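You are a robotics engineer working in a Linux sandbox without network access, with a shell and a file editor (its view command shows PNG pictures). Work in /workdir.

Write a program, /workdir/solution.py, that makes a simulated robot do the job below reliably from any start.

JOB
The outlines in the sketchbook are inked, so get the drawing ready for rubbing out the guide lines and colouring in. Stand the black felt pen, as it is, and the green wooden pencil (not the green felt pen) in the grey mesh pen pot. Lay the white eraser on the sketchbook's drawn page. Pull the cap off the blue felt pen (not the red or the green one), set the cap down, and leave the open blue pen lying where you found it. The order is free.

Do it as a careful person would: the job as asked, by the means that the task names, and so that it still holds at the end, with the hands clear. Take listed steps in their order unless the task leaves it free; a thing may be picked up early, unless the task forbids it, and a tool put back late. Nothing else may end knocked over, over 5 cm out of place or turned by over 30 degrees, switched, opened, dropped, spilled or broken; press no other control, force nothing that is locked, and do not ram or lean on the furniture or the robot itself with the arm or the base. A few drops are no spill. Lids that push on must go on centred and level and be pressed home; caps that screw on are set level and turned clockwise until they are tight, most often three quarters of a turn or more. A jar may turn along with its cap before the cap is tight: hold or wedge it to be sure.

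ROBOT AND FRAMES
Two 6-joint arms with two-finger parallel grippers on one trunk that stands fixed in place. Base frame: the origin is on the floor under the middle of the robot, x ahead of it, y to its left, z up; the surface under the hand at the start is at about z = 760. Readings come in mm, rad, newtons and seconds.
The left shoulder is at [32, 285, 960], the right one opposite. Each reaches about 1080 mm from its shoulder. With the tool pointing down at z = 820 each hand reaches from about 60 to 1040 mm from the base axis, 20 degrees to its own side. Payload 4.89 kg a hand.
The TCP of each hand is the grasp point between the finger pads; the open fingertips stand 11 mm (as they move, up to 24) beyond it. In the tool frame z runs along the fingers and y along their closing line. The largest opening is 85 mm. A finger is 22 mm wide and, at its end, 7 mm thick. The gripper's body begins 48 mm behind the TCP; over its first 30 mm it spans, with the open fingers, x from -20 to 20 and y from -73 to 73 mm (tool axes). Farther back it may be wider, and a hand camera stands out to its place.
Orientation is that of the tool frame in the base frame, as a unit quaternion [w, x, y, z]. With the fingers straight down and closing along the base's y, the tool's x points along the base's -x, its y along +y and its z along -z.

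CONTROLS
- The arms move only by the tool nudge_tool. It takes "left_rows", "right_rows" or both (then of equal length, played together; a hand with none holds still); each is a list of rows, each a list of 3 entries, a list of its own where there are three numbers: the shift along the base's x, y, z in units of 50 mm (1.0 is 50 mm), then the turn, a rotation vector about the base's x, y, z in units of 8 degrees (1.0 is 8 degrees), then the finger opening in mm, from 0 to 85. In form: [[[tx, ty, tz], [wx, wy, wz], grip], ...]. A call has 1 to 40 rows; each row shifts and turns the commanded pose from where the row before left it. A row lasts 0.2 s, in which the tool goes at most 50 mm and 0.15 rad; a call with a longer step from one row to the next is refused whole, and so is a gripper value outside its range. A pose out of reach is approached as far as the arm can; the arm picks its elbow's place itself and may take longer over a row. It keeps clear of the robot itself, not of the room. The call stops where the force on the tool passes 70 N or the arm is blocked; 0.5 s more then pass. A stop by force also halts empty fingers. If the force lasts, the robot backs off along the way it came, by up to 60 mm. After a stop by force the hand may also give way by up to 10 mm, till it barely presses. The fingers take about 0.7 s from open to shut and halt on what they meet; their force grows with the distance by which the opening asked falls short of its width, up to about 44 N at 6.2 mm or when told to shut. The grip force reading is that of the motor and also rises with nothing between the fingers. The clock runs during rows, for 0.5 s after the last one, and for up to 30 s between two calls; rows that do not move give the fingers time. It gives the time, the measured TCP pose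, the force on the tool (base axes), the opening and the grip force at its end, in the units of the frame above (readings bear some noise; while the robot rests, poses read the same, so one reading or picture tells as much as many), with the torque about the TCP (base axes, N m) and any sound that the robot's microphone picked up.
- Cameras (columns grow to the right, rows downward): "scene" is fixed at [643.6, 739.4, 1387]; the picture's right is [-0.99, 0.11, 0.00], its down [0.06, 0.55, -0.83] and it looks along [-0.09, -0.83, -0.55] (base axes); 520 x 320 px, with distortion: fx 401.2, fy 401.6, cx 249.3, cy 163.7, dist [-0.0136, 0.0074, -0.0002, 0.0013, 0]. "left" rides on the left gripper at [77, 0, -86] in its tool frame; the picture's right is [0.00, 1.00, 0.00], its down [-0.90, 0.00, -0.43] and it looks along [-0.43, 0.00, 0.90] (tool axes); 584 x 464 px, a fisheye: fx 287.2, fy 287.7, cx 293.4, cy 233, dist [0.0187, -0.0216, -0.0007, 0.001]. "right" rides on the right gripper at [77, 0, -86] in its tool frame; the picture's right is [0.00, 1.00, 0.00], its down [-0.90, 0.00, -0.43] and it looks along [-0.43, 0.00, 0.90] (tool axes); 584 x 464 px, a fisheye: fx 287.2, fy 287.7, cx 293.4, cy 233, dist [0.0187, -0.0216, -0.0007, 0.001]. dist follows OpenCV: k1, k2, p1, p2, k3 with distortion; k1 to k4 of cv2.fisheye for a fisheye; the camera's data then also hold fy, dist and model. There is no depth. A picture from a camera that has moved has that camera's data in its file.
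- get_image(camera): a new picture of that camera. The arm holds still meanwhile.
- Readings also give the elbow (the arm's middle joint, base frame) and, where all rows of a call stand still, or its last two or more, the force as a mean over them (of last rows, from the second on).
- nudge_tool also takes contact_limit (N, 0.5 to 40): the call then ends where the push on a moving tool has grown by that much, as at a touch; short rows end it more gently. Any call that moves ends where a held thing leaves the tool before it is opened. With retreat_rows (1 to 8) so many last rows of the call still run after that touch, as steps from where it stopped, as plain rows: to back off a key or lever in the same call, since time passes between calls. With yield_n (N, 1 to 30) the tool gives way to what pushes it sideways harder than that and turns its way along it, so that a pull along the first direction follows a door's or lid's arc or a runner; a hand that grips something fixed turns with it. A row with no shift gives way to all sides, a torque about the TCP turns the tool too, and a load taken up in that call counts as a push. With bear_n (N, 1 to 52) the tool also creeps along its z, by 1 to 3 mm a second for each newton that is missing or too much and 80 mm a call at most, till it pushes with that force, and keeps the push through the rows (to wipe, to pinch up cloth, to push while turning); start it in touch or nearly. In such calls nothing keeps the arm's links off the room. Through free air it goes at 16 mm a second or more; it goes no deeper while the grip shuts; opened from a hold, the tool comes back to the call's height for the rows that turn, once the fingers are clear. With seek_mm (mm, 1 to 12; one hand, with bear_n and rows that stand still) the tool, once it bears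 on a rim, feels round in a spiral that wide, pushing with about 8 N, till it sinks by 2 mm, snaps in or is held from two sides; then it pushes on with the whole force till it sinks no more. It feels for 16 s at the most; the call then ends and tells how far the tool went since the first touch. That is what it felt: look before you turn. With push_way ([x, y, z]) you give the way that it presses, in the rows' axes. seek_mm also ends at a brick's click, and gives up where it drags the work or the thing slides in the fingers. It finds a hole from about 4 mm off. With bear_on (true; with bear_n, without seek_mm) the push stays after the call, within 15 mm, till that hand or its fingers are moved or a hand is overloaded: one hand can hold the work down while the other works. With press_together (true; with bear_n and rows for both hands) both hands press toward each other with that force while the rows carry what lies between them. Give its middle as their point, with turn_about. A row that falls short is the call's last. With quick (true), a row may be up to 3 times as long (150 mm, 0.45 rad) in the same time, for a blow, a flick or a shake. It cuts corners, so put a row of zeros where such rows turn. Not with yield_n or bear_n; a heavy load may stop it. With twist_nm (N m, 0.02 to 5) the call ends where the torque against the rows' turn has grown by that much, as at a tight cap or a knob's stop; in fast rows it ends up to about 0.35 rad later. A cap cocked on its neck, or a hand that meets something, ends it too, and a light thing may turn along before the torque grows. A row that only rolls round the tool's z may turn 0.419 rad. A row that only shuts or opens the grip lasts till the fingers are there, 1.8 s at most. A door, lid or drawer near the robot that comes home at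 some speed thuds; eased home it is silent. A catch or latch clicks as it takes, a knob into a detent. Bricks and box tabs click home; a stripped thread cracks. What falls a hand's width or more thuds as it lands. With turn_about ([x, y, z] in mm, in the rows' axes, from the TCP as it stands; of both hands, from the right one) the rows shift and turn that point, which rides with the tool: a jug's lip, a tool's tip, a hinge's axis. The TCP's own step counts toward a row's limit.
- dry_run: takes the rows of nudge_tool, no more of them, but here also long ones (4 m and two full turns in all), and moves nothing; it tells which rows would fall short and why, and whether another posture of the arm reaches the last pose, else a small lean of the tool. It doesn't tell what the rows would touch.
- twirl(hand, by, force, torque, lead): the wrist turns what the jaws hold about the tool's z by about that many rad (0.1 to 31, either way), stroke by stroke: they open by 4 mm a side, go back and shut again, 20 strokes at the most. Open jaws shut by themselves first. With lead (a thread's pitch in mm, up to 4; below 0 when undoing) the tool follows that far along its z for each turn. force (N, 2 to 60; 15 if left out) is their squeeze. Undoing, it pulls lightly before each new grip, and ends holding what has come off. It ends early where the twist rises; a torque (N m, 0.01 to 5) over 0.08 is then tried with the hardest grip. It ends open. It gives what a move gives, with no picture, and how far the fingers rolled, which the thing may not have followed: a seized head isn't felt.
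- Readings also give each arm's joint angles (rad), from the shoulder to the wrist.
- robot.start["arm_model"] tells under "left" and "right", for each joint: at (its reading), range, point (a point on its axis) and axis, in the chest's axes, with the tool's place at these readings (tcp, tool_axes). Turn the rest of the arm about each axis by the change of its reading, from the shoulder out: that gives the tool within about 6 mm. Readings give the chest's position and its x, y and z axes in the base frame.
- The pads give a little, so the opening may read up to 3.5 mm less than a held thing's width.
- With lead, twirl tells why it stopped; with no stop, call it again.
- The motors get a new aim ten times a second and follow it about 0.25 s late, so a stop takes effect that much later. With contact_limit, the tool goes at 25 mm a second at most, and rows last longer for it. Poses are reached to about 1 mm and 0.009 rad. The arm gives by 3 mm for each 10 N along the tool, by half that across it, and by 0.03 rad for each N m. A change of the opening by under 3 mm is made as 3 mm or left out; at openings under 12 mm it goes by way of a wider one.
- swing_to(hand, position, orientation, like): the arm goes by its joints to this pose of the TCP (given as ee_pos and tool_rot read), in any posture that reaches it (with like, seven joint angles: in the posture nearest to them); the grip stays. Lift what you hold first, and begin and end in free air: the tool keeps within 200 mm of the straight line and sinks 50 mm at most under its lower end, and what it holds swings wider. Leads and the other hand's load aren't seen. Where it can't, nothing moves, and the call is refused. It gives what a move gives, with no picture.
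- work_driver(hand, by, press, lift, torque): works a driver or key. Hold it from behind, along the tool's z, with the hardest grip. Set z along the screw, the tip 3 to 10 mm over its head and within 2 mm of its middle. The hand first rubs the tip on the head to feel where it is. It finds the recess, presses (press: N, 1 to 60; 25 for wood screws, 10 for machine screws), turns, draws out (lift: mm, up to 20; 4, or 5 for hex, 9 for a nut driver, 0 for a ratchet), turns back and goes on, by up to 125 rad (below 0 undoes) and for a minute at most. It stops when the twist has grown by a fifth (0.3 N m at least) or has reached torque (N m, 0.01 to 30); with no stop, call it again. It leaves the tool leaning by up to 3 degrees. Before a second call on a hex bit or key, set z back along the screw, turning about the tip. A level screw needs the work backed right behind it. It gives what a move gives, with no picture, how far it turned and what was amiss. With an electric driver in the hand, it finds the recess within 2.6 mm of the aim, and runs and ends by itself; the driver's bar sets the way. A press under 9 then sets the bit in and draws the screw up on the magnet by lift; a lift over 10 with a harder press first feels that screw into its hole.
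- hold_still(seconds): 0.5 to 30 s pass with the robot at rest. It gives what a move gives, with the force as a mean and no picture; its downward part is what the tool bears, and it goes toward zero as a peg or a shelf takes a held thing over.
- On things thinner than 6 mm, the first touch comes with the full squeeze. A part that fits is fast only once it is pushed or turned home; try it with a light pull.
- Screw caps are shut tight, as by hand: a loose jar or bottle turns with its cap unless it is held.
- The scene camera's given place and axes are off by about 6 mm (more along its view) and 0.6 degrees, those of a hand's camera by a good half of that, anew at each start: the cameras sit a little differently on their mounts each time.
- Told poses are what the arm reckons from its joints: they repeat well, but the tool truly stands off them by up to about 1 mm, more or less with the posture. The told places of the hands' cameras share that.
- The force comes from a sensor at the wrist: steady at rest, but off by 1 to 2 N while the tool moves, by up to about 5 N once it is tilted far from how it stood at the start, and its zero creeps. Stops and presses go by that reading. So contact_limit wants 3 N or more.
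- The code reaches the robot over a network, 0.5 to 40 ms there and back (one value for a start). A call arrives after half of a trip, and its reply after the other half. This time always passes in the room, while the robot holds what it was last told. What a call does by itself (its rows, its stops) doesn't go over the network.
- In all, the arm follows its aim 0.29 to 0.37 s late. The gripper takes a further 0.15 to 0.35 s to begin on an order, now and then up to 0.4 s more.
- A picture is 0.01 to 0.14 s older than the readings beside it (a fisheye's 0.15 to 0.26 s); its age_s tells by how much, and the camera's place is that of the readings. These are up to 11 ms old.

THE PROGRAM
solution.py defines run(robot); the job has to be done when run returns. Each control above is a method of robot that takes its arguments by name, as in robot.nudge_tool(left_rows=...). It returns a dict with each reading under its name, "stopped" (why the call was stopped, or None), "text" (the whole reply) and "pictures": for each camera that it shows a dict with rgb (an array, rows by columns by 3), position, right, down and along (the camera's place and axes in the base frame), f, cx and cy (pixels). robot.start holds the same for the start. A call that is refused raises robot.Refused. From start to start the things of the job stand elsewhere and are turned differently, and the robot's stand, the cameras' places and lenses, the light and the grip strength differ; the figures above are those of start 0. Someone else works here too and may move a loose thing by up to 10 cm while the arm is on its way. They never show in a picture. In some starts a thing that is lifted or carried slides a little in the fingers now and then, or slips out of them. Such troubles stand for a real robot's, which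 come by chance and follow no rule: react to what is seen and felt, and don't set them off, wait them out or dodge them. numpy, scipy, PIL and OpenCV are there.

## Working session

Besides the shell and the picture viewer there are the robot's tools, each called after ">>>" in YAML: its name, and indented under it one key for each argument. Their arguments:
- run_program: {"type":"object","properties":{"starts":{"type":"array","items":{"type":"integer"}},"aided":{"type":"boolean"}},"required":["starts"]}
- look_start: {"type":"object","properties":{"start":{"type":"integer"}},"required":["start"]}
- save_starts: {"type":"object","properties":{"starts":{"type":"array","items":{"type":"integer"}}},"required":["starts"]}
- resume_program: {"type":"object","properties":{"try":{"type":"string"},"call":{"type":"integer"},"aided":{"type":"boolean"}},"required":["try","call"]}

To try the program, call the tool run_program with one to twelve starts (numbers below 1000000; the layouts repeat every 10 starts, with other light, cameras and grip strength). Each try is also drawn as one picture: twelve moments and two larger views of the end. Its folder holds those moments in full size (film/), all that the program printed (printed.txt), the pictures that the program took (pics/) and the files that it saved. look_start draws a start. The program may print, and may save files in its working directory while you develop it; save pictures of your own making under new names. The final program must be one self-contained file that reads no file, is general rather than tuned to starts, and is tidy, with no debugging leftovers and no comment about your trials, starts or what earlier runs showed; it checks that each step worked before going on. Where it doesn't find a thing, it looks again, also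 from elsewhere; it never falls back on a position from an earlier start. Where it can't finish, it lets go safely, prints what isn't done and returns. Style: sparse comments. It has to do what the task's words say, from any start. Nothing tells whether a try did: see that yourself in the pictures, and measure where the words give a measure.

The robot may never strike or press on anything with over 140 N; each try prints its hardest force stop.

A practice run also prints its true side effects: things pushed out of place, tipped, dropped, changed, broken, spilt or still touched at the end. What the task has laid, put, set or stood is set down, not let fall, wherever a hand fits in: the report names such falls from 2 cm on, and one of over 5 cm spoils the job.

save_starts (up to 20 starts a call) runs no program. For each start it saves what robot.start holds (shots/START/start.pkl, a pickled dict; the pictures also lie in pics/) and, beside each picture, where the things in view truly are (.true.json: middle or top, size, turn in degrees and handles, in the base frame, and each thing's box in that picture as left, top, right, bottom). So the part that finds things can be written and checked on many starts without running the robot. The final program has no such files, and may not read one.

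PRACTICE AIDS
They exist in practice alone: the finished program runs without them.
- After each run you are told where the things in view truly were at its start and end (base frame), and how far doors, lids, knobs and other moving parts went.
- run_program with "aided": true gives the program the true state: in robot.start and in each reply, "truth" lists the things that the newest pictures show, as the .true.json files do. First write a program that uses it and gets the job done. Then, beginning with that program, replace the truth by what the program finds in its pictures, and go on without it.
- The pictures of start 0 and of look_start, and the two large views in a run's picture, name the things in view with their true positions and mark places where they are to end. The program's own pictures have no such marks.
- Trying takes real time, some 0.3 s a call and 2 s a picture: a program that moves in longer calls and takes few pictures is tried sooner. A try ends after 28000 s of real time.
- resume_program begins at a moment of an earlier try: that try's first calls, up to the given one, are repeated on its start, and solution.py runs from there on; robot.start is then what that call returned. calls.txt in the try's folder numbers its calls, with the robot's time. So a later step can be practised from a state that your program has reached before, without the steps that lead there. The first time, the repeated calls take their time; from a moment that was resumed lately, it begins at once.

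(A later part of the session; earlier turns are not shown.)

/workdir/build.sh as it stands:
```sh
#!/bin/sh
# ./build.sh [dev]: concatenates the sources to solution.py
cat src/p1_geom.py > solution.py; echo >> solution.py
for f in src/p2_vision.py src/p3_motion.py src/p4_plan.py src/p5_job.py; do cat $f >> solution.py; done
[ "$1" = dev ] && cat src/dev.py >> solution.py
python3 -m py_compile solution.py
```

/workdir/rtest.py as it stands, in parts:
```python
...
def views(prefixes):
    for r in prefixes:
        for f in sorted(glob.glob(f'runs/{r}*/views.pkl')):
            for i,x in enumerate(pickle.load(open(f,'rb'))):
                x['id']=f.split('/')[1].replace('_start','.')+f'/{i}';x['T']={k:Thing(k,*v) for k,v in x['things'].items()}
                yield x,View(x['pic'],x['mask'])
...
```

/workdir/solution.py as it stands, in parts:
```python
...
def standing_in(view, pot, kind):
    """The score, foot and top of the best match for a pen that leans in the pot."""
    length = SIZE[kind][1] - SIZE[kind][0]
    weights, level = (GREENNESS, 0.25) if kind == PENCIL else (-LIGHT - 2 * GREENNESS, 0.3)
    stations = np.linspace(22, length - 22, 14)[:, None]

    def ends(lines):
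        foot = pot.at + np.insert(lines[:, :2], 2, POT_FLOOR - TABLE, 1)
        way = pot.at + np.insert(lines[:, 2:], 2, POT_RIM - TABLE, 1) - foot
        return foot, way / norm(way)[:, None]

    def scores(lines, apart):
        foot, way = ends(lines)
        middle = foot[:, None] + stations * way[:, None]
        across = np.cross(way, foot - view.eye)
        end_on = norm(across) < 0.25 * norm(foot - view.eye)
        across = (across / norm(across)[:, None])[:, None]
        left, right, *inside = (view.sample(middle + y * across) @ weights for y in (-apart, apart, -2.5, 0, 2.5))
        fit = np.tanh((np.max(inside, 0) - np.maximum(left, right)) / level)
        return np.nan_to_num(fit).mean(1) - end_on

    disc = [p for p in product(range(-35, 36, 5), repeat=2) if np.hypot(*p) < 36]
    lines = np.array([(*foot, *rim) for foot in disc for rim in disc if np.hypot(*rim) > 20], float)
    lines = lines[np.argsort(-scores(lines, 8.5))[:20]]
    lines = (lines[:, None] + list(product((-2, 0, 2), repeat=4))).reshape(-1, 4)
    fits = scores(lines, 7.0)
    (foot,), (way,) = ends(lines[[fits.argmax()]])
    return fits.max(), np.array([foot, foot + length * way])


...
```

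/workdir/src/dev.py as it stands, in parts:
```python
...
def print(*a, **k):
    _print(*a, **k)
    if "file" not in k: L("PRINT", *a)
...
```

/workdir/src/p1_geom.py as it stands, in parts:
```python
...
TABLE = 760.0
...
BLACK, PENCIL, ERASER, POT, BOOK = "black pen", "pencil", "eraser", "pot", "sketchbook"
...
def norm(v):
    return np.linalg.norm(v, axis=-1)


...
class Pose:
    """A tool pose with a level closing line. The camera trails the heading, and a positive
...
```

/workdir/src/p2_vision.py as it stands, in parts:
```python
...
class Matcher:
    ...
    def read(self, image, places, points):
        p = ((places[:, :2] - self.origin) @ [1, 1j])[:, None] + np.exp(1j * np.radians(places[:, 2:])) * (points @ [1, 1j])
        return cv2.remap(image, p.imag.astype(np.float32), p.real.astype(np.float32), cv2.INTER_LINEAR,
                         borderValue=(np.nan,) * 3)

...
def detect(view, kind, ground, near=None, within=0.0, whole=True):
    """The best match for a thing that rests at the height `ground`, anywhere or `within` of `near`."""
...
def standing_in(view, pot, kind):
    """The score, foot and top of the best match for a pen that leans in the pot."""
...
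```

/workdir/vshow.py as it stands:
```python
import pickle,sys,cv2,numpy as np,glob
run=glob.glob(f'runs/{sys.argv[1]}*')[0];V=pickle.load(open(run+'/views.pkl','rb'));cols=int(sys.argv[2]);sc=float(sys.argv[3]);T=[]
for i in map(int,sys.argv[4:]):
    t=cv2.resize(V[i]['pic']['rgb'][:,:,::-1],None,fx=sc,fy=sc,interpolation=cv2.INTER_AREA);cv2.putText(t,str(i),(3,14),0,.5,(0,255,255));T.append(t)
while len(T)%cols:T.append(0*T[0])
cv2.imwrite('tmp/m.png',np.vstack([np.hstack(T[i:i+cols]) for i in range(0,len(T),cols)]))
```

>>> run_program:
  starts: [10,11,12,13,14,15,16,17,18,19]
  aided: true

```text
start 10: the program ran to its end; ended at 285 s after 125 calls; force stops 0; side effects: none; picture: runs/006_start10/film.png
truly, at the start (base frame, mm): felt pen middle [868.0, -109.0, 781.0], turned -137.0 degrees; pen pot top [625.0, 204.0, 764.0], turned 10.0 degrees; drawing pencil middle [555.0, -400.0, 764.0], turned -90.0 degrees; eraser middle [546.0, 220.0, 766.0], turned -78.0 degrees; sketchbook middle [924.0, -126.0, 770.0], turned -111.0 degrees; felt pen middle [621.0, -49.0, 765.0], turned 0.0 degrees; pen pot middle [625.0, 204.0, 809.0], turned 10.0 degrees; pen cap middle [621.0, 19.0, 765.0], turned 0.0 degrees; pen cap middle [781.0, -232.0, 765.0], turned -43.0 degrees; paint palette middle [863.0, 122.0, 764.0], turned -90.0 degrees; paint jar lid middle [838.0, -302.0, 799.0], turned -73.0 degrees
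truly, at the end (base frame, mm): felt pen middle [609.0, 219.0, 833.0], turned 94.0 degrees; pen pot top [625.0, 204.0, 764.0], turned 10.0 degrees; drawing pencil middle [618.0, 219.0, 836.0], turned 94.0 degrees; eraser middle [914.0, -117.0, 782.0], turned 9.0 degrees; sketchbook middle [924.0, -126.0, 770.0], turned -111.0 degrees; felt pen middle [621.0, -49.0, 764.0], turned 178.0 degrees; pen pot middle [625.0, 204.0, 809.0], turned 10.0 degrees; water spray trigger middle [740.0, -700.0, 940.0], turned to -0.0 degrees (shut 0.0, open 20.0); water spray middle [735.0, -730.0, 872.0], turned -100.0 degrees; mobile phone middle [830.0, -467.0, 765.0], turned -127.0 degrees
truly, parts that move: lamp head turns from 0 (shut) to 75 (open) degrees: -0 at the start, -0 to -0 on the way, -0 at the end; painted page turns from 0 (shut) to 181 (open) degrees: -0 at the start, -0 to -0 on the way, -0 at the end; second page turns from 0 (shut) to 181 (open) degrees: -0 at the start, -0 to -0 on the way, -0 at the end; third page turns from 0 (shut) to 181 (open) degrees: -0 at the start, -0 to -0 on the way, -0 at the end; water spray trigger turns from 0 (shut) to 20 (open) degrees: -0 at the start, -0 to -0 on the way, -0 at the end
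Done.

start 11: the program ran to its end; ended at 280 s after 120 calls; force stops 0; side effects: none; picture: runs/006_start11/film.png
truly, at the start (base frame, mm): felt pen middle [868.0, -109.0, 781.0], turned -137.0 degrees; pen pot top [664.0, 430.0, 764.0], turned 151.0 degrees; drawing pencil middle [555.0, -400.0, 764.0], turned -90.0 degrees; eraser middle [610.0, 284.0, 766.0], turned -134.0 degrees; sketchbook middle [924.0, -126.0, 770.0], turned -111.0 degrees; felt pen middle [621.0, -49.0, 765.0], turned 0.0 degrees; paint jar lid middle [838.0, -302.0, 799.0], turned -73.0 degrees; pen cap middle [781.0, -232.0, 765.0], turned -43.0 degrees; paint jar lid middle [871.0, -320.0, 799.0], turned -113.0 degrees; red paint jar middle [838.0, -302.0, 781.0], turned -73.0 degrees; pen pot middle [664.0, 430.0, 809.0], turned 151.0 degrees; violet paint jar middle [871.0, -320.0, 781.0], turned -113.0 degrees; paint jar lid middle [907.0, -336.0, 766.0], turned -70.0 degrees; mobile phone middle [830.0, -467.0, 765.0], turned -127.0 degrees; white paint jar middle [935.0, -354.0, 781.0], turned 178.0 degrees; phone volume key middle [880.0, -457.0, 765.0], slid to -0.0 (shut 0.0, open 1.0)
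truly, at the end (base frame, mm): felt pen middle [668.0, 441.0, 826.0], turned 136.0 degrees; pen pot top [664.0, 430.0, 764.0], turned 151.0 degrees; drawing pencil middle [656.0, 444.0, 836.0], turned 145.0 degrees; eraser middle [929.0, -113.0, 782.0], turned -171.0 degrees; sketchbook middle [924.0, -126.0, 770.0], turned -111.0 degrees; felt pen middle [626.0, -49.0, 764.0], turned 178.0 degrees; pen pot middle [664.0, 430.0, 809.0], turned 151.0 degrees; water spray trigger middle [740.0, -700.0, 940.0], turned to -0.0 degrees (shut 0.0, open 20.0); water spray middle [735.0, -730.0, 872.0], turned -100.0 degrees; mobile phone middle [830.0, -467.0, 765.0], turned -127.0 degrees
truly, parts that move: phone volume key slides from 0 (shut) to 1 (open) mm: -0 at the start, -0 to -0 on the way, -0 at the end; lamp head turns from 0 (shut) to 75 (open) degrees: -0 at the start, -0 to -0 on the way, -0 at the end; painted page turns from 0 (shut) to 181 (open) degrees: -0 at the start, -0 to -0 on the way, -0 at the end; second page turns from 0 (shut) to 181 (open) degrees: -0 at the start, -0 to -0 on the way, -0 at the end; third page turns from 0 (shut) to 181 (open) degrees: -0 at the start, -0 to -0 on the way, -0 at the end; water spray trigger turns from 0 (shut) to 20 (open) degrees: -0 at the start, -0 to -0 on the way, -0 at the end
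Done.

start 12: the program ran to its end; ended at 294 s after 125 calls; force stops 0; side effects: none; picture: runs/006_start12/film.png
truly, at the start (base frame, mm): felt pen middle [918.0, -59.0, 781.0], turned -137.0 degrees; pen pot top [652.0, 204.0, 764.0], turned -172.0 degrees; drawing pencil middle [605.0, -350.0, 764.0], turned -90.0 degrees; eraser middle [745.0, 145.0, 766.0], turned 175.0 degrees; sketchbook middle [974.0, -76.0, 770.0], turned -111.0 degrees; felt pen middle [671.0, 1.0, 765.0], turned 0.0 degrees; pen pot middle [652.0, 204.0, 809.0], turned -172.0 degrees; pen cap middle [671.0, 69.0, 765.0], turned 0.0 degrees; pen cap middle [831.0, -182.0, 765.0], turned -43.0 degrees; paint jar lid middle [888.0, -252.0, 799.0], turned -73.0 degrees; red paint jar middle [888.0, -252.0, 781.0], turned -73.0 degrees; paint jar lid middle [921.0, -270.0, 799.0], turned -113.0 degrees; violet paint jar middle [921.0, -270.0, 781.0], turned -113.0 degrees; mobile phone middle [880.0, -417.0, 765.0], turned -127.0 degrees
truly, at the end (base frame, mm): felt pen middle [660.0, 219.0, 830.0], turned 45.0 degrees; pen pot top [652.0, 204.0, 764.0], turned -172.0 degrees; drawing pencil middle [635.0, 198.0, 836.0], turned -123.0 degrees; eraser middle [976.0, -72.0, 782.0], turned 109.0 degrees; sketchbook middle [974.0, -76.0, 770.0], turned -111.0 degrees; felt pen middle [676.0, 1.0, 764.0], turned 178.0 degrees; water spray trigger middle [790.0, -650.0, 940.0], turned to -0.0 degrees (shut 0.0, open 20.0); pen pot middle [652.0, 204.0, 809.0], turned -172.0 degrees; water spray middle [785.0, -680.0, 872.0], turned -100.0 degrees
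truly, parts that move: water spray trigger turns from 0 (shut) to 20 (open) degrees: -0 at the start, -0 to -0 on the way, -0 at the end; lamp head turns from 0 (shut) to 75 (open) degrees: -0 at the start, -0 to -0 on the way, -0 at the end; painted page turns from 0 (shut) to 181 (open) degrees: -0 at the start, -0 to -0 on the way, -0 at the end; second page turns from 0 (shut) to 181 (open) degrees: -0 at the start, -0 to -0 on the way, -0 at the end; third page turns from 0 (shut) to 181 (open) degrees: -0 at the start, -0 to -0 on the way, -0 at the end
Done.

start 13: the program ran to its end; ended at 286 s after 119 calls; force stops 0; side effects: none; picture: runs/006_start13/film.png
truly, at the start (base frame, mm): felt pen middle [918.0, -59.0, 781.0], turned -137.0 degrees; pen pot top [848.0, 423.0, 764.0], turned -161.0 degrees; drawing pencil middle [605.0, -350.0, 764.0], turned -90.0 degrees; eraser middle [799.0, -72.0, 766.0], turned -95.0 degrees; sketchbook middle [974.0, -76.0, 770.0], turned -111.0 degrees; felt pen middle [671.0, 1.0, 765.0], turned 0.0 degrees; pen cap middle [671.0, 69.0, 765.0], turned 0.0 degrees; pen pot middle [848.0, 423.0, 809.0], turned -161.0 degrees; pen cap middle [831.0, -182.0, 765.0], turned -43.0 degrees; paint palette middle [913.0, 172.0, 764.0], turned -90.0 degrees; paint jar lid middle [888.0, -252.0, 799.0], turned -73.0 degrees; red paint jar middle [888.0, -252.0, 781.0], turned -73.0 degrees; paint jar lid middle [921.0, -270.0, 799.0], turned -113.0 degrees
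truly, at the end (base frame, mm): felt pen middle [841.0, 442.0, 831.0], turned 101.0 degrees; pen pot top [848.0, 423.0, 764.0], turned -161.0 degrees; drawing pencil middle [848.0, 439.0, 836.0], turned 56.0 degrees; eraser middle [979.0, -61.0, 782.0], turned 9.0 degrees; sketchbook middle [974.0, -76.0, 770.0], turned -111.0 degrees; felt pen middle [672.0, 1.0, 764.0], turned 179.0 degrees; water spray trigger middle [790.0, -650.0, 940.0], turned to -0.0 degrees (shut 0.0, open 20.0); water spray middle [785.0, -680.0, 872.0], turned -100.0 degrees; pen pot middle [848.0, 423.0, 809.0], turned -161.0 degrees
truly, parts that move: water spray trigger turns from 0 (shut) to 20 (open) degrees: -0 at the start, -0 to -0 on the way, -0 at the end; painted page turns from 0 (shut) to 181 (open) degrees: -0 at the start, -0 to -0 on the way, -0 at the end; third page turns from 0 (shut) to 181 (open) degrees: -0 at the start, -0 to -0 on the way, -0 at the end; second page turns from 0 (shut) to 181 (open) degrees: -0 at the start, -0 to -0 on the way, -0 at the end
Done.

start 14: the program ran to its end; ended at 302 s after 129 calls; force stops 0; side effects: none; picture: runs/006_start14/film.png
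truly, at the start (base frame, mm): felt pen middle [918.0, -9.0, 781.0], turned -137.0 degrees; pen pot top [619.0, 275.0, 764.0], turned -84.0 degrees; drawing pencil middle [605.0, -300.0, 764.0], turned -90.0 degrees; eraser middle [763.0, 264.0, 766.0], turned -81.0 degrees; sketchbook middle [974.0, -26.0, 770.0], turned -111.0 degrees; felt pen middle [671.0, 51.0, 765.0], turned 0.0 degrees; pen pot middle [619.0, 275.0, 809.0], turned -84.0 degrees; pen cap middle [671.0, 119.0, 765.0], turned 0.0 degrees; pen cap middle [831.0, -132.0, 765.0], turned -43.0 degrees; paint jar lid middle [888.0, -202.0, 799.0], turned -73.0 degrees; red paint jar middle [888.0, -202.0, 781.0], turned -73.0 degrees; paint jar lid middle [921.0, -220.0, 799.0], turned -113.0 degrees; mobile phone middle [880.0, -367.0, 765.0], turned -127.0 degrees; paint palette middle [913.0, 222.0, 764.0], turned -90.0 degrees; water spray trigger middle [790.0, -600.0, 940.0], turned to -0.0 degrees (shut 0.0, open 20.0); violet paint jar middle [921.0, -220.0, 781.0], turned -113.0 degrees
truly, at the end (base frame, mm): felt pen middle [647.0, 278.0, 835.0], turned -4.0 degrees; pen pot top [619.0, 275.0, 764.0], turned -84.0 degrees; drawing pencil middle [610.0, 289.0, 836.0], turned -129.0 degrees; eraser middle [977.0, -17.0, 782.0], turned -31.0 degrees; sketchbook middle [974.0, -26.0, 770.0], turned -111.0 degrees; felt pen middle [667.0, 51.0, 765.0], turned -1.0 degrees; pen pot middle [619.0, 275.0, 809.0], turned -84.0 degrees; water spray trigger middle [790.0, -600.0, 940.0], turned to -0.0 degrees (shut 0.0, open 20.0); water spray middle [785.0, -630.0, 872.0], turned -100.0 degrees
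truly, parts that move: water spray trigger turns from 0 (shut) to 20 (open) degrees: -0 at the start, -0 to -0 on the way, -0 at the end; painted page turns from 0 (shut) to 181 (open) degrees: -0 at the start, -0 to -0 on the way, -0 at the end; second page turns from 0 (shut) to 181 (open) degrees: -0 at the start, -0 to -0 on the way, -0 at the end; third page turns from 0 (shut) to 181 (open) degrees: -0 at the start, -0 to -0 on the way, -0 at the end
Done.

start 15: the program ran to its end; ended at 344 s after 139 calls; force stops 0; side effects: none; picture: runs/006_start15/film.png
truly, at the start (base frame, mm): felt pen middle [918.0, -9.0, 781.0], turned -137.0 degrees; pen pot top [818.0, 474.0, 764.0], turned 62.0 degrees; drawing pencil middle [605.0, -300.0, 764.0], turned -90.0 degrees; eraser middle [671.0, 195.0, 766.0], turned 37.0 degrees; sketchbook middle [974.0, -26.0, 770.0], turned -111.0 degrees; felt pen middle [671.0, 51.0, 765.0], turned 0.0 degrees; pen cap middle [671.0, 119.0, 765.0], turned 0.0 degrees; pen cap middle [831.0, -132.0, 765.0], turned -43.0 degrees; paint jar lid middle [888.0, -202.0, 799.0], turned -73.0 degrees; red paint jar middle [888.0, -202.0, 781.0], turned -73.0 degrees; pen pot middle [818.0, 474.0, 809.0], turned 62.0 degrees; paint jar lid middle [921.0, -220.0, 799.0], turned -113.0 degrees; mobile phone middle [880.0, -367.0, 765.0], turned -127.0 degrees; violet paint jar middle [921.0, -220.0, 781.0], turned -113.0 degrees; water spray trigger middle [790.0, -600.0, 940.0], turned to -0.0 degrees (shut 0.0, open 20.0); paint jar lid middle [957.0, -236.0, 766.0], turned -70.0 degrees
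truly, at the end (base frame, mm): felt pen middle [814.0, 481.0, 825.0], turned 145.0 degrees; pen pot top [818.0, 474.0, 764.0], turned 62.0 degrees; drawing pencil middle [801.0, 483.0, 837.0], turned 64.0 degrees; eraser middle [969.0, -17.0, 782.0], turned 29.0 degrees; sketchbook middle [974.0, -26.0, 770.0], turned -111.0 degrees; felt pen middle [677.0, 51.0, 765.0], turned 178.0 degrees; water spray trigger middle [790.0, -600.0, 940.0], turned to -0.0 degrees (shut 0.0, open 20.0); water spray middle [785.0, -630.0, 872.0], turned -100.0 degrees; pen pot middle [818.0, 474.0, 809.0], turned 62.0 degrees
truly, parts that move: water spray trigger turns from 0 (shut) to 20 (open) degrees: -0 at the start, -0 to -0 on the way, -0 at the end; painted page turns from 0 (shut) to 181 (open) degrees: -0 at the start, -0 to -0 on the way, -0 at the end; second page turns from 0 (shut) to 181 (open) degrees: -0 at the start, -0 to -0 on the way, -0 at the end; third page turns from 0 (shut) to 181 (open) degrees: -0 at the start, -0 to -0 on the way, -0 at the end
Done.

start 16: the program ran to its end; ended at 292 s after 122 calls; force stops 0; side effects: none; picture: runs/006_start16/film.png
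truly, at the start (base frame, mm): felt pen middle [868.0, -59.0, 781.0], turned -137.0 degrees; pen pot top [617.0, 471.0, 764.0], turned -17.0 degrees; drawing pencil middle [555.0, -350.0, 764.0], turned -90.0 degrees; eraser middle [561.0, 215.0, 766.0], turned 163.0 degrees; sketchbook middle [924.0, -76.0, 770.0], turned -111.0 degrees; felt pen middle [621.0, 1.0, 765.0], turned 0.0 degrees; paint jar lid middle [838.0, -252.0, 799.0], turned -73.0 degrees; red paint jar middle [838.0, -252.0, 781.0], turned -73.0 degrees; paint jar lid middle [871.0, -270.0, 799.0], turned -113.0 degrees; pen cap middle [781.0, -182.0, 765.0], turned -43.0 degrees; mobile phone middle [830.0, -417.0, 765.0], turned -127.0 degrees; violet paint jar middle [871.0, -270.0, 781.0], turned -113.0 degrees; paint jar lid middle [907.0, -286.0, 766.0], turned -70.0 degrees; white paint jar middle [935.0, -304.0, 781.0], turned 178.0 degrees; pen pot middle [617.0, 471.0, 809.0], turned -17.0 degrees; water spray trigger middle [740.0, -650.0, 940.0], turned to -0.0 degrees (shut 0.0, open 20.0)
truly, at the end (base frame, mm): felt pen middle [604.0, 486.0, 831.0], turned 94.0 degrees; pen pot top [617.0, 471.0, 764.0], turned -17.0 degrees; drawing pencil middle [619.0, 487.0, 836.0], turned 153.0 degrees; eraser middle [930.0, -64.0, 782.0], turned -171.0 degrees; sketchbook middle [924.0, -76.0, 770.0], turned -111.0 degrees; felt pen middle [617.0, 2.0, 764.0], turned -1.0 degrees; pen pot middle [617.0, 471.0, 809.0], turned -17.0 degrees; water spray trigger middle [740.0, -650.0, 940.0], turned to -0.0 degrees (shut 0.0, open 20.0); water spray middle [735.0, -680.0, 872.0], turned -100.0 degrees; mobile phone middle [830.0, -417.0, 765.0], turned -127.0 degrees
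truly, parts that move: water spray trigger turns from 0 (shut) to 20 (open) degrees: -0 at the start, -0 to -0 on the way, -0 at the end; lamp head turns from 0 (shut) to 75 (open) degrees: -0 at the start, -0 to -0 on the way, -0 at the end; painted page turns from 0 (shut) to 181 (open) degrees: -0 at the start, -0 to -0 on the way, -0 at the end; second page turns from 0 (shut) to 181 (open) degrees: -0 at the start, -0 to -0 on the way, -0 at the end; third page turns from 0 (shut) to 181 (open) degrees: -0 at the start, -0 to -0 on the way, -0 at the end
Done.

start 17: the program ran to its end; ended at 323 s after 142 calls; force stops 0; side effects: none; picture: runs/006_start17/film.png
truly, at the start (base frame, mm): felt pen middle [968.0, -9.0, 781.0], turned -137.0 degrees; pen pot top [730.0, 505.0, 764.0], turned 140.0 degrees; drawing pencil middle [655.0, -300.0, 764.0], turned -90.0 degrees; eraser middle [780.0, -40.0, 766.0], turned 71.0 degrees; sketchbook middle [1024.0, -26.0, 770.0], turned -111.0 degrees; felt pen middle [721.0, 51.0, 765.0], turned 0.0 degrees; pen cap middle [721.0, 119.0, 765.0], turned 0.0 degrees; pen pot middle [730.0, 505.0, 809.0], turned 140.0 degrees; paint palette middle [963.0, 222.0, 764.0], turned -90.0 degrees
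truly, at the end (base frame, mm): felt pen middle [729.0, 513.0, 825.0], turned 51.0 degrees; pen pot top [730.0, 505.0, 764.0], turned 140.0 degrees; drawing pencil middle [715.0, 517.0, 837.0], turned 74.0 degrees; eraser middle [1009.0, -11.0, 782.0], turned 30.0 degrees; sketchbook middle [1024.0, -26.0, 770.0], turned -111.0 degrees; felt pen middle [726.0, 51.0, 764.0], turned 179.0 degrees; pen pot middle [730.0, 505.0, 809.0], turned 140.0 degrees; water spray trigger middle [840.0, -600.0, 940.0], turned to -0.0 degrees (shut 0.0, open 20.0); water spray middle [835.0, -630.0, 872.0], turned -100.0 degrees
truly, parts that move: water spray trigger turns from 0 (shut) to 20 (open) degrees: -0 at the start, -0 to -0 on the way, -0 at the end; painted page turns from 0 (shut) to 181 (open) degrees: -0 at the start, -0 to -0 on the way, -0 at the end; second page turns from 0 (shut) to 181 (open) degrees: -0 at the start, -0 to -0 on the way, -0 at the end; third page turns from 0 (shut) to 181 (open) degrees: -0 at the start, -0 to -0 on the way, -0 at the end; phone volume key slides from 0 (shut) to 1 (open) mm: -0 at the start, -0 to -0 on the way, -0 at the end
laying the eraser on the page: the eraser is no longer where it was
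Done.

start 18: the program ran to its end; ended at 287 s after 120 calls; force stops 0; side effects: none; picture: runs/006_start18/film.png
truly, at the start (base frame, mm): felt pen middle [918.0, -59.0, 781.0], turned -137.0 degrees; pen pot top [661.0, 543.0, 764.0], turned -11.0 degrees; drawing pencil middle [605.0, -350.0, 764.0], turned -90.0 degrees; eraser middle [596.0, 99.0, 766.0], turned -39.0 degrees; sketchbook middle [974.0, -76.0, 770.0], turned -111.0 degrees; felt pen middle [671.0, 1.0, 765.0], turned 0.0 degrees; paint jar lid middle [888.0, -252.0, 799.0], turned -73.0 degrees; paint jar lid middle [921.0, -270.0, 799.0], turned -113.0 degrees; red paint jar middle [888.0, -252.0, 781.0], turned -73.0 degrees; pen cap middle [831.0, -182.0, 765.0], turned -43.0 degrees; pen pot middle [661.0, 543.0, 809.0], turned -11.0 degrees; water spray trigger middle [790.0, -650.0, 940.0], turned to -0.0 degrees (shut 0.0, open 20.0); mobile phone middle [880.0, -417.0, 765.0], turned -127.0 degrees; violet paint jar middle [921.0, -270.0, 781.0], turned -113.0 degrees; pen cap middle [671.0, 69.0, 765.0], turned 0.0 degrees; lamp head middle [1074.0, -352.0, 1002.0], turned to -0.0 degrees (shut 0.0, open 75.0)
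truly, at the end (base frame, mm): felt pen middle [659.0, 551.0, 825.0], turned 115.0 degrees; pen pot top [661.0, 543.0, 764.0], turned -11.0 degrees; drawing pencil middle [646.0, 556.0, 838.0], turned -171.0 degrees; eraser middle [975.0, -68.0, 782.0], turned -151.0 degrees; sketchbook middle [974.0, -76.0, 770.0], turned -111.0 degrees; felt pen middle [672.0, 1.0, 765.0], turned 178.0 degrees; pen pot middle [661.0, 543.0, 809.0], turned -11.0 degrees; water spray trigger middle [790.0, -650.0, 940.0], turned to -0.0 degrees (shut 0.0, open 20.0); water spray middle [785.0, -680.0, 872.0], turned -100.0 degrees
truly, parts that move: water spray trigger turns from 0 (shut) to 20 (open) degrees: -0 at the start, -0 to -0 on the way, -0 at the end; lamp head turns from 0 (shut) to 75 (open) degrees: -0 at the start, -0 to -0 on the way, -0 at the end; painted page turns from 0 (shut) to 181 (open) degrees: -0 at the start, -0 to -0 on the way, -0 at the end; second page turns from 0 (shut) to 181 (open) degrees: -0 at the start, -0 to -0 on the way, -0 at the end; third page turns from 0 (shut) to 181 (open) degrees: -0 at the start, -0 to -0 on the way, -0 at the end
Done.

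start 19: the program ran to its end; ended at 286 s after 128 calls; force stops 0; side effects: none; picture: runs/006_start19/film.png
truly, at the start (base frame, mm): felt pen middle [918.0, -109.0, 781.0], turned -137.0 degrees; pen pot top [718.0, 476.0, 764.0], turned 104.0 degrees; drawing pencil middle [605.0, -400.0, 764.0], turned -90.0 degrees; eraser middle [750.0, -139.0, 766.0], turned -26.0 degrees; sketchbook middle [974.0, -126.0, 770.0], turned -111.0 degrees; felt pen middle [671.0, -49.0, 765.0], turned 0.0 degrees; pen pot middle [718.0, 476.0, 809.0], turned 104.0 degrees; pen cap middle [671.0, 19.0, 765.0], turned 0.0 degrees; pen cap middle [831.0, -232.0, 765.0], turned -43.0 degrees; paint palette middle [913.0, 122.0, 764.0], turned -90.0 degrees; paint jar lid middle [888.0, -302.0, 799.0], turned -73.0 degrees
truly, at the end (base frame, mm): felt pen middle [718.0, 485.0, 826.0], turned 31.0 degrees; pen pot top [718.0, 476.0, 764.0], turned 104.0 degrees; drawing pencil middle [704.0, 486.0, 836.0], turned 119.0 degrees; eraser middle [973.0, -116.0, 782.0], turned 9.0 degrees; sketchbook middle [974.0, -126.0, 770.0], turned -111.0 degrees; felt pen middle [679.0, -48.0, 764.0], turned 178.0 degrees; pen pot middle [718.0, 476.0, 809.0], turned 104.0 degrees; water spray trigger middle [790.0, -700.0, 940.0], turned to -0.0 degrees (shut 0.0, open 20.0)
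truly, parts that move: water spray trigger turns from 0 (shut) to 20 (open) degrees: -0 at the start, -0 to -0 on the way, -0 at the end; painted page turns from 0 (shut) to 181 (open) degrees: -0 at the start, -0 to -0 on the way, -0 at the end; second page turns from 0 (shut) to 181 (open) degrees: -0 at the start, -0 to -0 on the way, -0 at the end; third page turns from 0 (shut) to 181 (open) degrees: -0 at the start, -0 to -0 on the way, -0 at the end
laying the eraser on the page: the eraser is no longer where it was
Done.
```

```bash
cd /workdir
cat > stats.py <<'E'
import sys,glob,re,numpy as np
for f in sorted(glob.glob(f'runs/{sys.argv[1]}*/log.txt')):
    L=open(f).read().splitlines();o=[]
    there=' '.join(l.split()[1][:3]+l.split()[-1] for l in L if l.startswith('     there'))
    st={k:[float(re.search(r' (-?\d\.\d\d) ',l).group(1)) for l in L if l.startswith('     standing '+k)] for k in('black','pencil')}
    worst={}
    for i,l in enumerate(L):
        m=re.match(r'     held (.*) \| (.*) err\(tool\) \[(.*)\] tilt (\S+) exp (\S+)',l)
        if m and 'stopped' not in L[i-1] and 'stopped' not in L[i-2]:
            e=np.array(m.group(3).split(),float);k=m.group(1)[:6];dt=min(abs(float(m.group(4))-float(m.group(5))),abs(180-float(m.group(4))-float(m.group(5))))
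            if k in('black ','pencil','eraser') and m.group(2) in('felt pen','drawing pencil','eraser'):
                w=worst.get(k,(0,0));worst[k]=(max(w[0],round(np.linalg.norm(e))),max(w[1],round(dt) if k!='eraser' else 0))
    print(f.split('/')[1][4:],'there',there,'| pot',*[f'{min(v):.2f}' for v in st.values() if v],'| held',*[f'{k.strip()}{v}' for k,v in worst.items()],'|',L[-1][:7],*[l[:90] for l in L if 'SOUND' in l or 'Traceback' in l])
E
python3 stats.py 006
```

```text
start10 there blu0.70 bla0.92 era0.79 pen0.64 | pot 0.85 0.78 | held black(3, 2) eraser(5, 0) pencil(6, 1) | cpu 31.
start11 there blu0.71 bla0.96 era0.84 pen0.86 | pot 1.00 0.87 | held black(3, 1) eraser(5, 0) pencil(3, 1) | cpu 32.
start12 there blu0.78 bla0.87 era0.57 pen0.88 | pot 1.00 0.81 | held black(6, 0) eraser(8, 0) pencil(3, 0) | cpu 35.
start13 there blu0.81 bla0.86 era0.73 pen0.96 | pot 1.00 0.83 | held black(3, 2) eraser(6, 0) pencil(3, 1) | cpu 29.
start14 there blu0.93 bla0.89 era0.63 pen0.97 | pot 1.00 0.79 | held black(2, 0) eraser(5, 0) pencil(2, 0) | cpu 31.
start15 there blu0.83 bla0.94 bla0.96 era0.66 pen0.94 | pot 1.00 0.89 | held black(4, 0) eraser(4, 0) pencil(1, 0) | cpu 32.
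start16 there blu0.62 bla0.96 era0.80 pen0.71 | pot 0.81 0.78 | held black(3, 1) eraser(4, 0) pencil(2, 0) | cpu 32.
start17 there blu0.88 bla0.85 bla0.96 era0.13 era0.70 pen0.96 | pot 1.00 0.88 | held black(2, 0) eraser(2, 0) pencil(2, 1) | cpu 33.
start18 there blu0.67 bla0.91 era0.68 pen0.72 | pot 1.00 0.80 | held black(2, 1) eraser(4, 0) pencil(7, 0) | cpu 33.
start19 there blu0.61 bla0.96 era0.17 era0.66 pen0.91 | pot 1.00 0.89 | held black(3, 0) eraser(5, 0) pencil(4, 0) | cpu 33.
```

View /workdir/runs/006_start12/film.png

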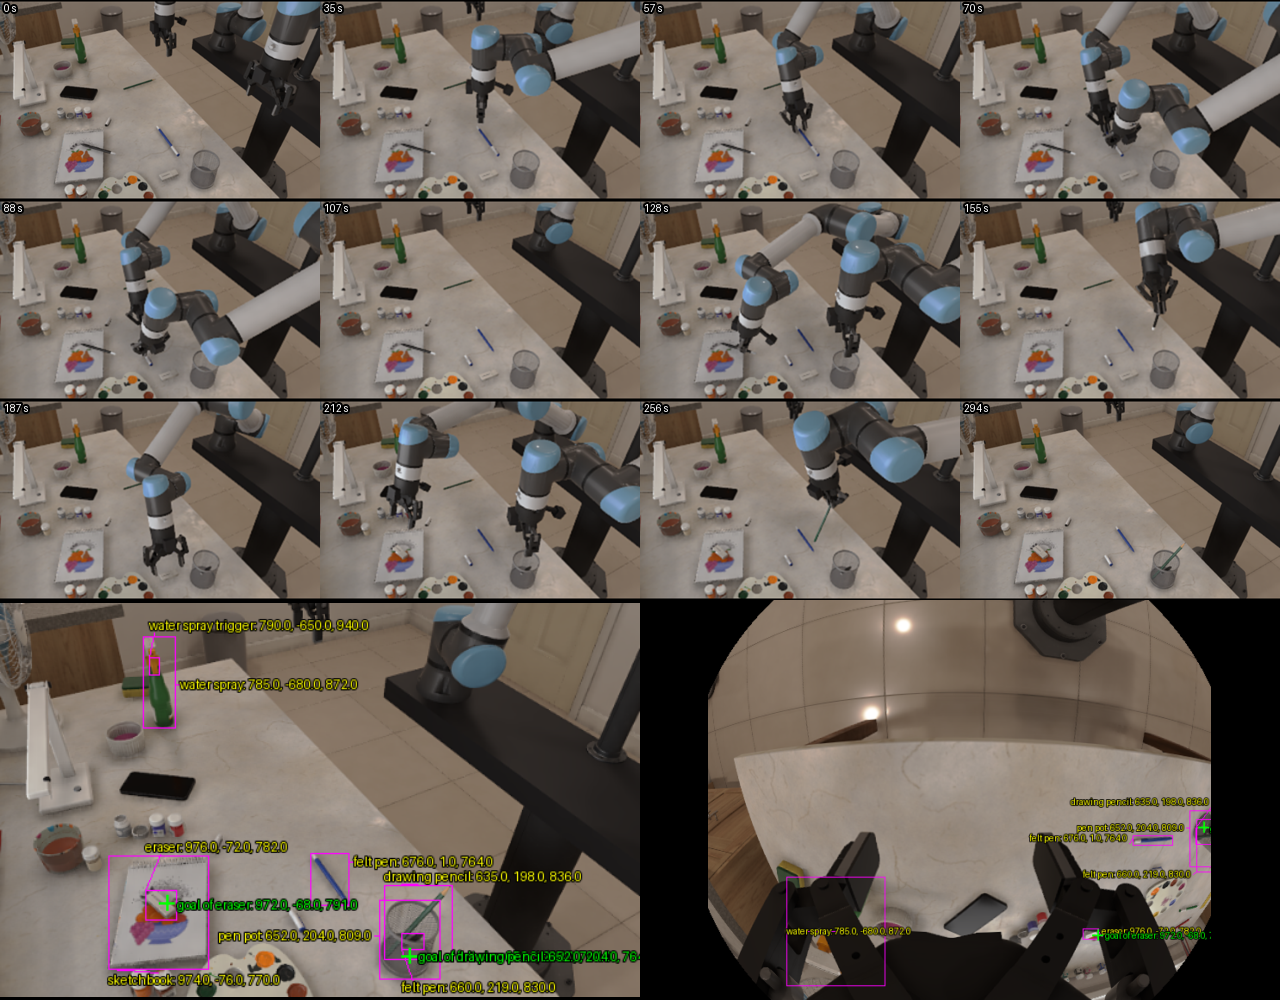

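```bash
cd /workdir; for p in "18 pencil" "10 pencil" "12 eraser" "12 black"; do set -- $p; echo == $p; grep -B1 "held $2" runs/006_start$1/log.txt | grep -v '^--' | paste - - | awk '{print $1,$3,$4,"|",$0}' | sed -E 's/ \|.*err\(tool\)/ /' | cut -c1-110; done; for s in 17 19; do grep -E 'VIEW.*(lay_er)|^     eraser|there eraser' runs/006_start$s/log.txt | cut -c1-110 | head -12; done
```

```text
== 18 pencil
#92 l play<grip<hand_over<stand  [-4.9  0.  -1.1] tilt 90 exp 90.0
#93 r play<move<travel<hand_over  [-6.1  0.  -0.6] tilt 90 exp 90.0
#94 l play<move<travel<hand_over  [-5.7  0.2 -0.9] tilt 90 exp 90.0
#95 22 l  [-5.7  0.2 -0.9] tilt 90 exp 90.0
#96 l play<feel<hand_over<stand  [-5.7  0.2 -0.9] tilt 90 exp 90.0
#97 l play<grip<close_on<hand_over  [-5.7  0.2 -0.9] tilt 90 exp 90.0
#98 r play<grip<hand_over<stand  [-4.   0.2  4.2] tilt 90 exp 90.0
#99 r play<move<hand_over<stand  [-4.   0.2  4.2] tilt 90 exp 90.0
#100 r play<move<park<hand_over  [-4.   0.2  4.2] tilt 90 exp 90.0
#101 l play<move<travel<go  [-4.3 -0.2  5.3] tilt 27 exp 27.0
#102 23 l  [-4.7  0.3  4.6] tilt 27 exp 27.0
#103 l play<move<travel<insert  [-4.9  0.2  4. ] tilt 12 exp 12.0
#104 l play<feel<insert<stand  [ 4.7  0.2 -5. ] tilt 12 exp 12.0
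== 10 pencil
#92 l play<grip<hand_over<stand  [-4. -1. -2.] tilt 90 exp 90.0
#93 r play<move<travel<hand_over  [-4.5 -1.  -2.1] tilt 90 exp 90.0
#94 l play<move<travel<hand_over  [-5.3 -0.4 -2.4] tilt 90 exp 90.0
#95 22 l  [-5.3 -0.4 -2.4] tilt 90 exp 90.0
#96 l play<feel<hand_over<stand  [-5.3 -0.4 -2.4] tilt 90 exp 90.0
#97 l play<grip<close_on<hand_over  [-4.4  0.6 -2. ] tilt 90 exp 90.0
#98 r play<grip<hand_over<stand  [-3.7  0.6  3.1] tilt 90 exp 90.0
#99 r play<move<hand_over<stand  [-3.7  0.6  3.1] tilt 90 exp 90.0
#100 r play<move<park<hand_over  [-4.4 -0.4  3.8] tilt 90 exp 90.0
#101 l play<move<travel<go  [-3.2 -0.   3.4] tilt 41 exp 42.0
#102 23 l  [-3.2  0.1  3.9] tilt 42 exp 42.0
#103 l play<move<travel<insert  [-3.3 -0.3  3.9] tilt 11 exp 12.0
#104 l play<feel<insert<stand  [ 5.1 -0.3 -4.7] tilt 11 exp 12.0
== 12 eraser
#79 r play<move<travel<go  [ 0.1 -0.6  7.7] tilt 0 exp 90.0
#80 r play<feel<lower<shift  [ 0.5 -3.7  0.9] tilt 0 exp 90.0
== 12 black
#51 l play<grip<hand_over<stand  [ 2.9  0.4 -0.7] tilt 90 exp 90.0
#52 r play<move<travel<hand_over  [ 4.9 -0.8 -2.3] tilt 90 exp 90.0
#53 l play<move<travel<hand_over  [ 3.8 -0.6 -2.4] tilt 90 exp 90.0
#54 11 l  [ 3.8 -0.6 -2.4] tilt 90 exp 90.0
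#55 l play<feel<hand_over<stand  [ 3.8 -0.6 -2.4] tilt 90 exp 90.0
#56 l play<grip<close_on<hand_over  [ 3.  -0.1 -2.2] tilt 90 exp 90.0
#57 r play<grip<hand_over<stand  [-3.9 -0.8  1.5] tilt 90 exp 90.0
#58 r play<move<hand_over<stand  [-3.9 -0.8  1.5] tilt 90 exp 90.0
#59 r play<move<park<hand_over  [-3.9 -0.8  1.5] tilt 90 exp 90.0
#60 l play<move<travel<go  [-5.   0.   2.4] tilt 12 exp 12.0
#61 12 l  [-5.2 -0.   2.2] tilt 12 exp 12.0
#62 l play<move<travel<insert  [-4.5  0.1  2.7] tilt 12 exp 12.0
#63 l play<feel<insert<stand  [ 4.1  0.4 -5.7] tilt 12 exp 12.0
     eraser [922.4  49.2 782. ] a131.8 s0.30 
#78 VIEW 16 r look<inspect<locate<lay_eraser [936.3,-55.7,941.1] h22.7 l34.9
#80 VIEW 17 r look<inspect<locate<lay_eraser [795.1,-35.5,906.2] h27.5 l-0.0
     eraser [780.  -40.2 766. ] a69.5 s0.97 eraser [ 0.  -0.2]
     eraser [776.  -41.4 782. ] a69.8 s0.66 eraser [-4.  -1.4]
#83 VIEW 18 r take<shift<lay_eraser<wrapped [779.6,-40.3,814.9] h69.4 l35.1
     there eraser 0.13
#85 VIEW 19 r look<inspect<locate<lay_eraser [937.4,-52.1,941.9] h23.0 l34.9
#87 VIEW 20 r look<inspect<locate<lay_eraser [795.0,-32.7,906.0] h27.7 l0.0
     eraser [ 719.5 -106.7  766. ] a64.5 s1.00 eraser [-0.5  0.3]
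     eraser [ 719.8 -104.2  782. ] a64.2 s0.99 eraser [-0.2  2.8]
#89 VIEW 21 r look<inspect<locate<lay_eraser [735.0,-100.2,906.0] h25.4 l0.2
     eraser [ 937.7 -114.8  782. ] a-45.2 s0.42 
     eraser [ 953.3 -125.2  782. ] a-35.5 s0.38 painted page [-18.7  -7.2]
#64 VIEW 14 r look<inspect<locate<lay_eraser [924.1,-128.6,960.1] h18.6 l19.8
#66 VIEW 15 r look<inspect<locate<lay_eraser [770.7,-133.1,905.9] h22.0 l0.4
     eraser [ 753.3 -139.   766. ] a-25.8 s0.97 eraser [3.3 0. ]
     eraser [ 748.8 -140.5  782. ] a-25.8 s0.97 eraser [-1.2 -1.5]
#69 VIEW 16 r take<shift<lay_eraser<wrapped [752.7,-138.9,815.3] h-25.5 l14.8
     there eraser 0.17
#71 VIEW 17 r look<inspect<locate<lay_eraser [930.7,-130.4,960.3] h18.2 l20.0
#73 VIEW 18 r look<inspect<locate<lay_eraser [769.0,-132.0,906.7] h22.0 l0.2
     eraser [825.  -78.5 766. ] a-31.5 s0.95 eraser [5.  1.5]
     eraser [815.5 -84.2 782. ] a-30.8 s0.95 eraser [-4.5 -4.2]
```

```bash
cd /workdir; export PYTHONPATH=$PYTHONPATH:/workdir; ./build.sh; cat > tmp/p3.py <<'E'
from tmp.parts import *
R={}
for x,v in views(sys.argv[1:]):
    p=Pose(*x['pose']);T=x['T']
    if POT in T and 'look_into' in x['who'] and norm(T[POT].at[:2]-p.at[:2])<170 and not x['load']:
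        t=detect(v,POT,TABLE,T[POT].at,130)
        for k,n in ((BLACK,'felt pen'),(PENCIL,'drawing pencil')):
            inside=any(u['name']==n and u['centre'][2]>800 and norm(u['centre'][:2]-t.at[:2])<50 for u in x['truth'])
            R.setdefault((k,inside),[]).append((round(float(standing_in(v,t,k)[0]),2),x['id']))
for k,r in R.items():
    r.sort(reverse=not k[1]);print(k,len(r),r[:7])
E
python3 tmp/p3.py 005 006
```

```text
('black pen', False) 14 [(0.72, '006.17/8'), (0.71, '006.19/8'), (0.7, '005.7/8'), (0.69, '006.16/8'), (0.68, '006.18/8'), (0.68, '005.0/8'), (0.66, '006.15/8')]
('pencil', False) 41 [(0.14, '006.18/19'), (0.12, '006.13/8'), (0.12, '006.13/19'), (0.12, '006.13/13'), (0.11, '006.18/13'), (0.1, '006.18/8'), (0.09, '006.19/23')]
('black pen', True) 63 [(0.81, '006.16/26'), (0.85, '006.10/24'), (0.85, '006.10/30'), (0.86, '006.10/27'), (0.86, '006.10/31'), (0.89, '006.10/25'), (0.93, '006.10/13')]
('pencil', True) 36 [(0.28, '006.10/31'), (0.29, '006.10/25'), (0.69, '005.0/24'), (0.78, '005.7/29'), (0.78, '006.10/24'), (0.78, '006.16/26'), (0.79, '006.10/27')]
```

```bash
cd /workdir; export PYTHONPATH=$PYTHONPATH:/workdir; for lv in 0.7 1.2; do sed "s/(-LIGHT - 2 \* GREENNESS, 0.3)/(-LIGHT - 2 * GREENNESS, $lv)/" solution.py > tmp/s.py; mkdir -p tmp/v$lv; cp tmp/s.py tmp/v$lv/solution.py; (PYTHONPATH=/workdir/tmp/v$lv:$PYTHONPATH python3 tmp/p3.py 005 006 | grep black) & done; wait; python3 vshow.py 006_start17 3 0.8 8; cp tmp/m.png tmp/a.png;python3 vshow.py 006_start16 1 0.8 26; cp tmp/m.png tmp/b.png; python3 vshow.py 006_start10 1 0.8 24;  python3 -c "
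import cv2,numpy as np
cv2.imwrite('tmp/m.png',np.hstack([cv2.imread('tmp/a.png')[:,:467],cv2.imread('tmp/b.png'),cv2.imread('tmp/m.png')]))"
```

```text
('black pen', False) 14 [(0.48, '006.19/8'), (0.47, '006.18/8'), (0.44, '006.15/8'), (0.43, '006.11/8'), (0.42, '006.16/8'), (0.42, '005.1/7'), (0.41, '006.10/8')]
('black pen', True) 63 [(0.61, '006.10/24'), (0.62, '006.10/30'), (0.64, '006.10/27'), (0.64, '006.16/26'), (0.72, '006.10/25'), (0.73, '006.10/31'), (0.76, '006.10/13')]
('black pen', False) 14 [(0.32, '006.19/8'), (0.31, '006.18/8'), (0.29, '006.15/8'), (0.29, '006.11/8'), (0.27, '005.1/7'), (0.26, '006.16/8'), (0.26, '006.10/8')]
('black pen', True) 63 [(0.42, '006.10/24'), (0.43, '006.10/30'), (0.45, '006.10/27'), (0.46, '006.16/26'), (0.55, '006.10/25'), (0.55, '006.10/31'), (0.56, '006.10/13')]
```

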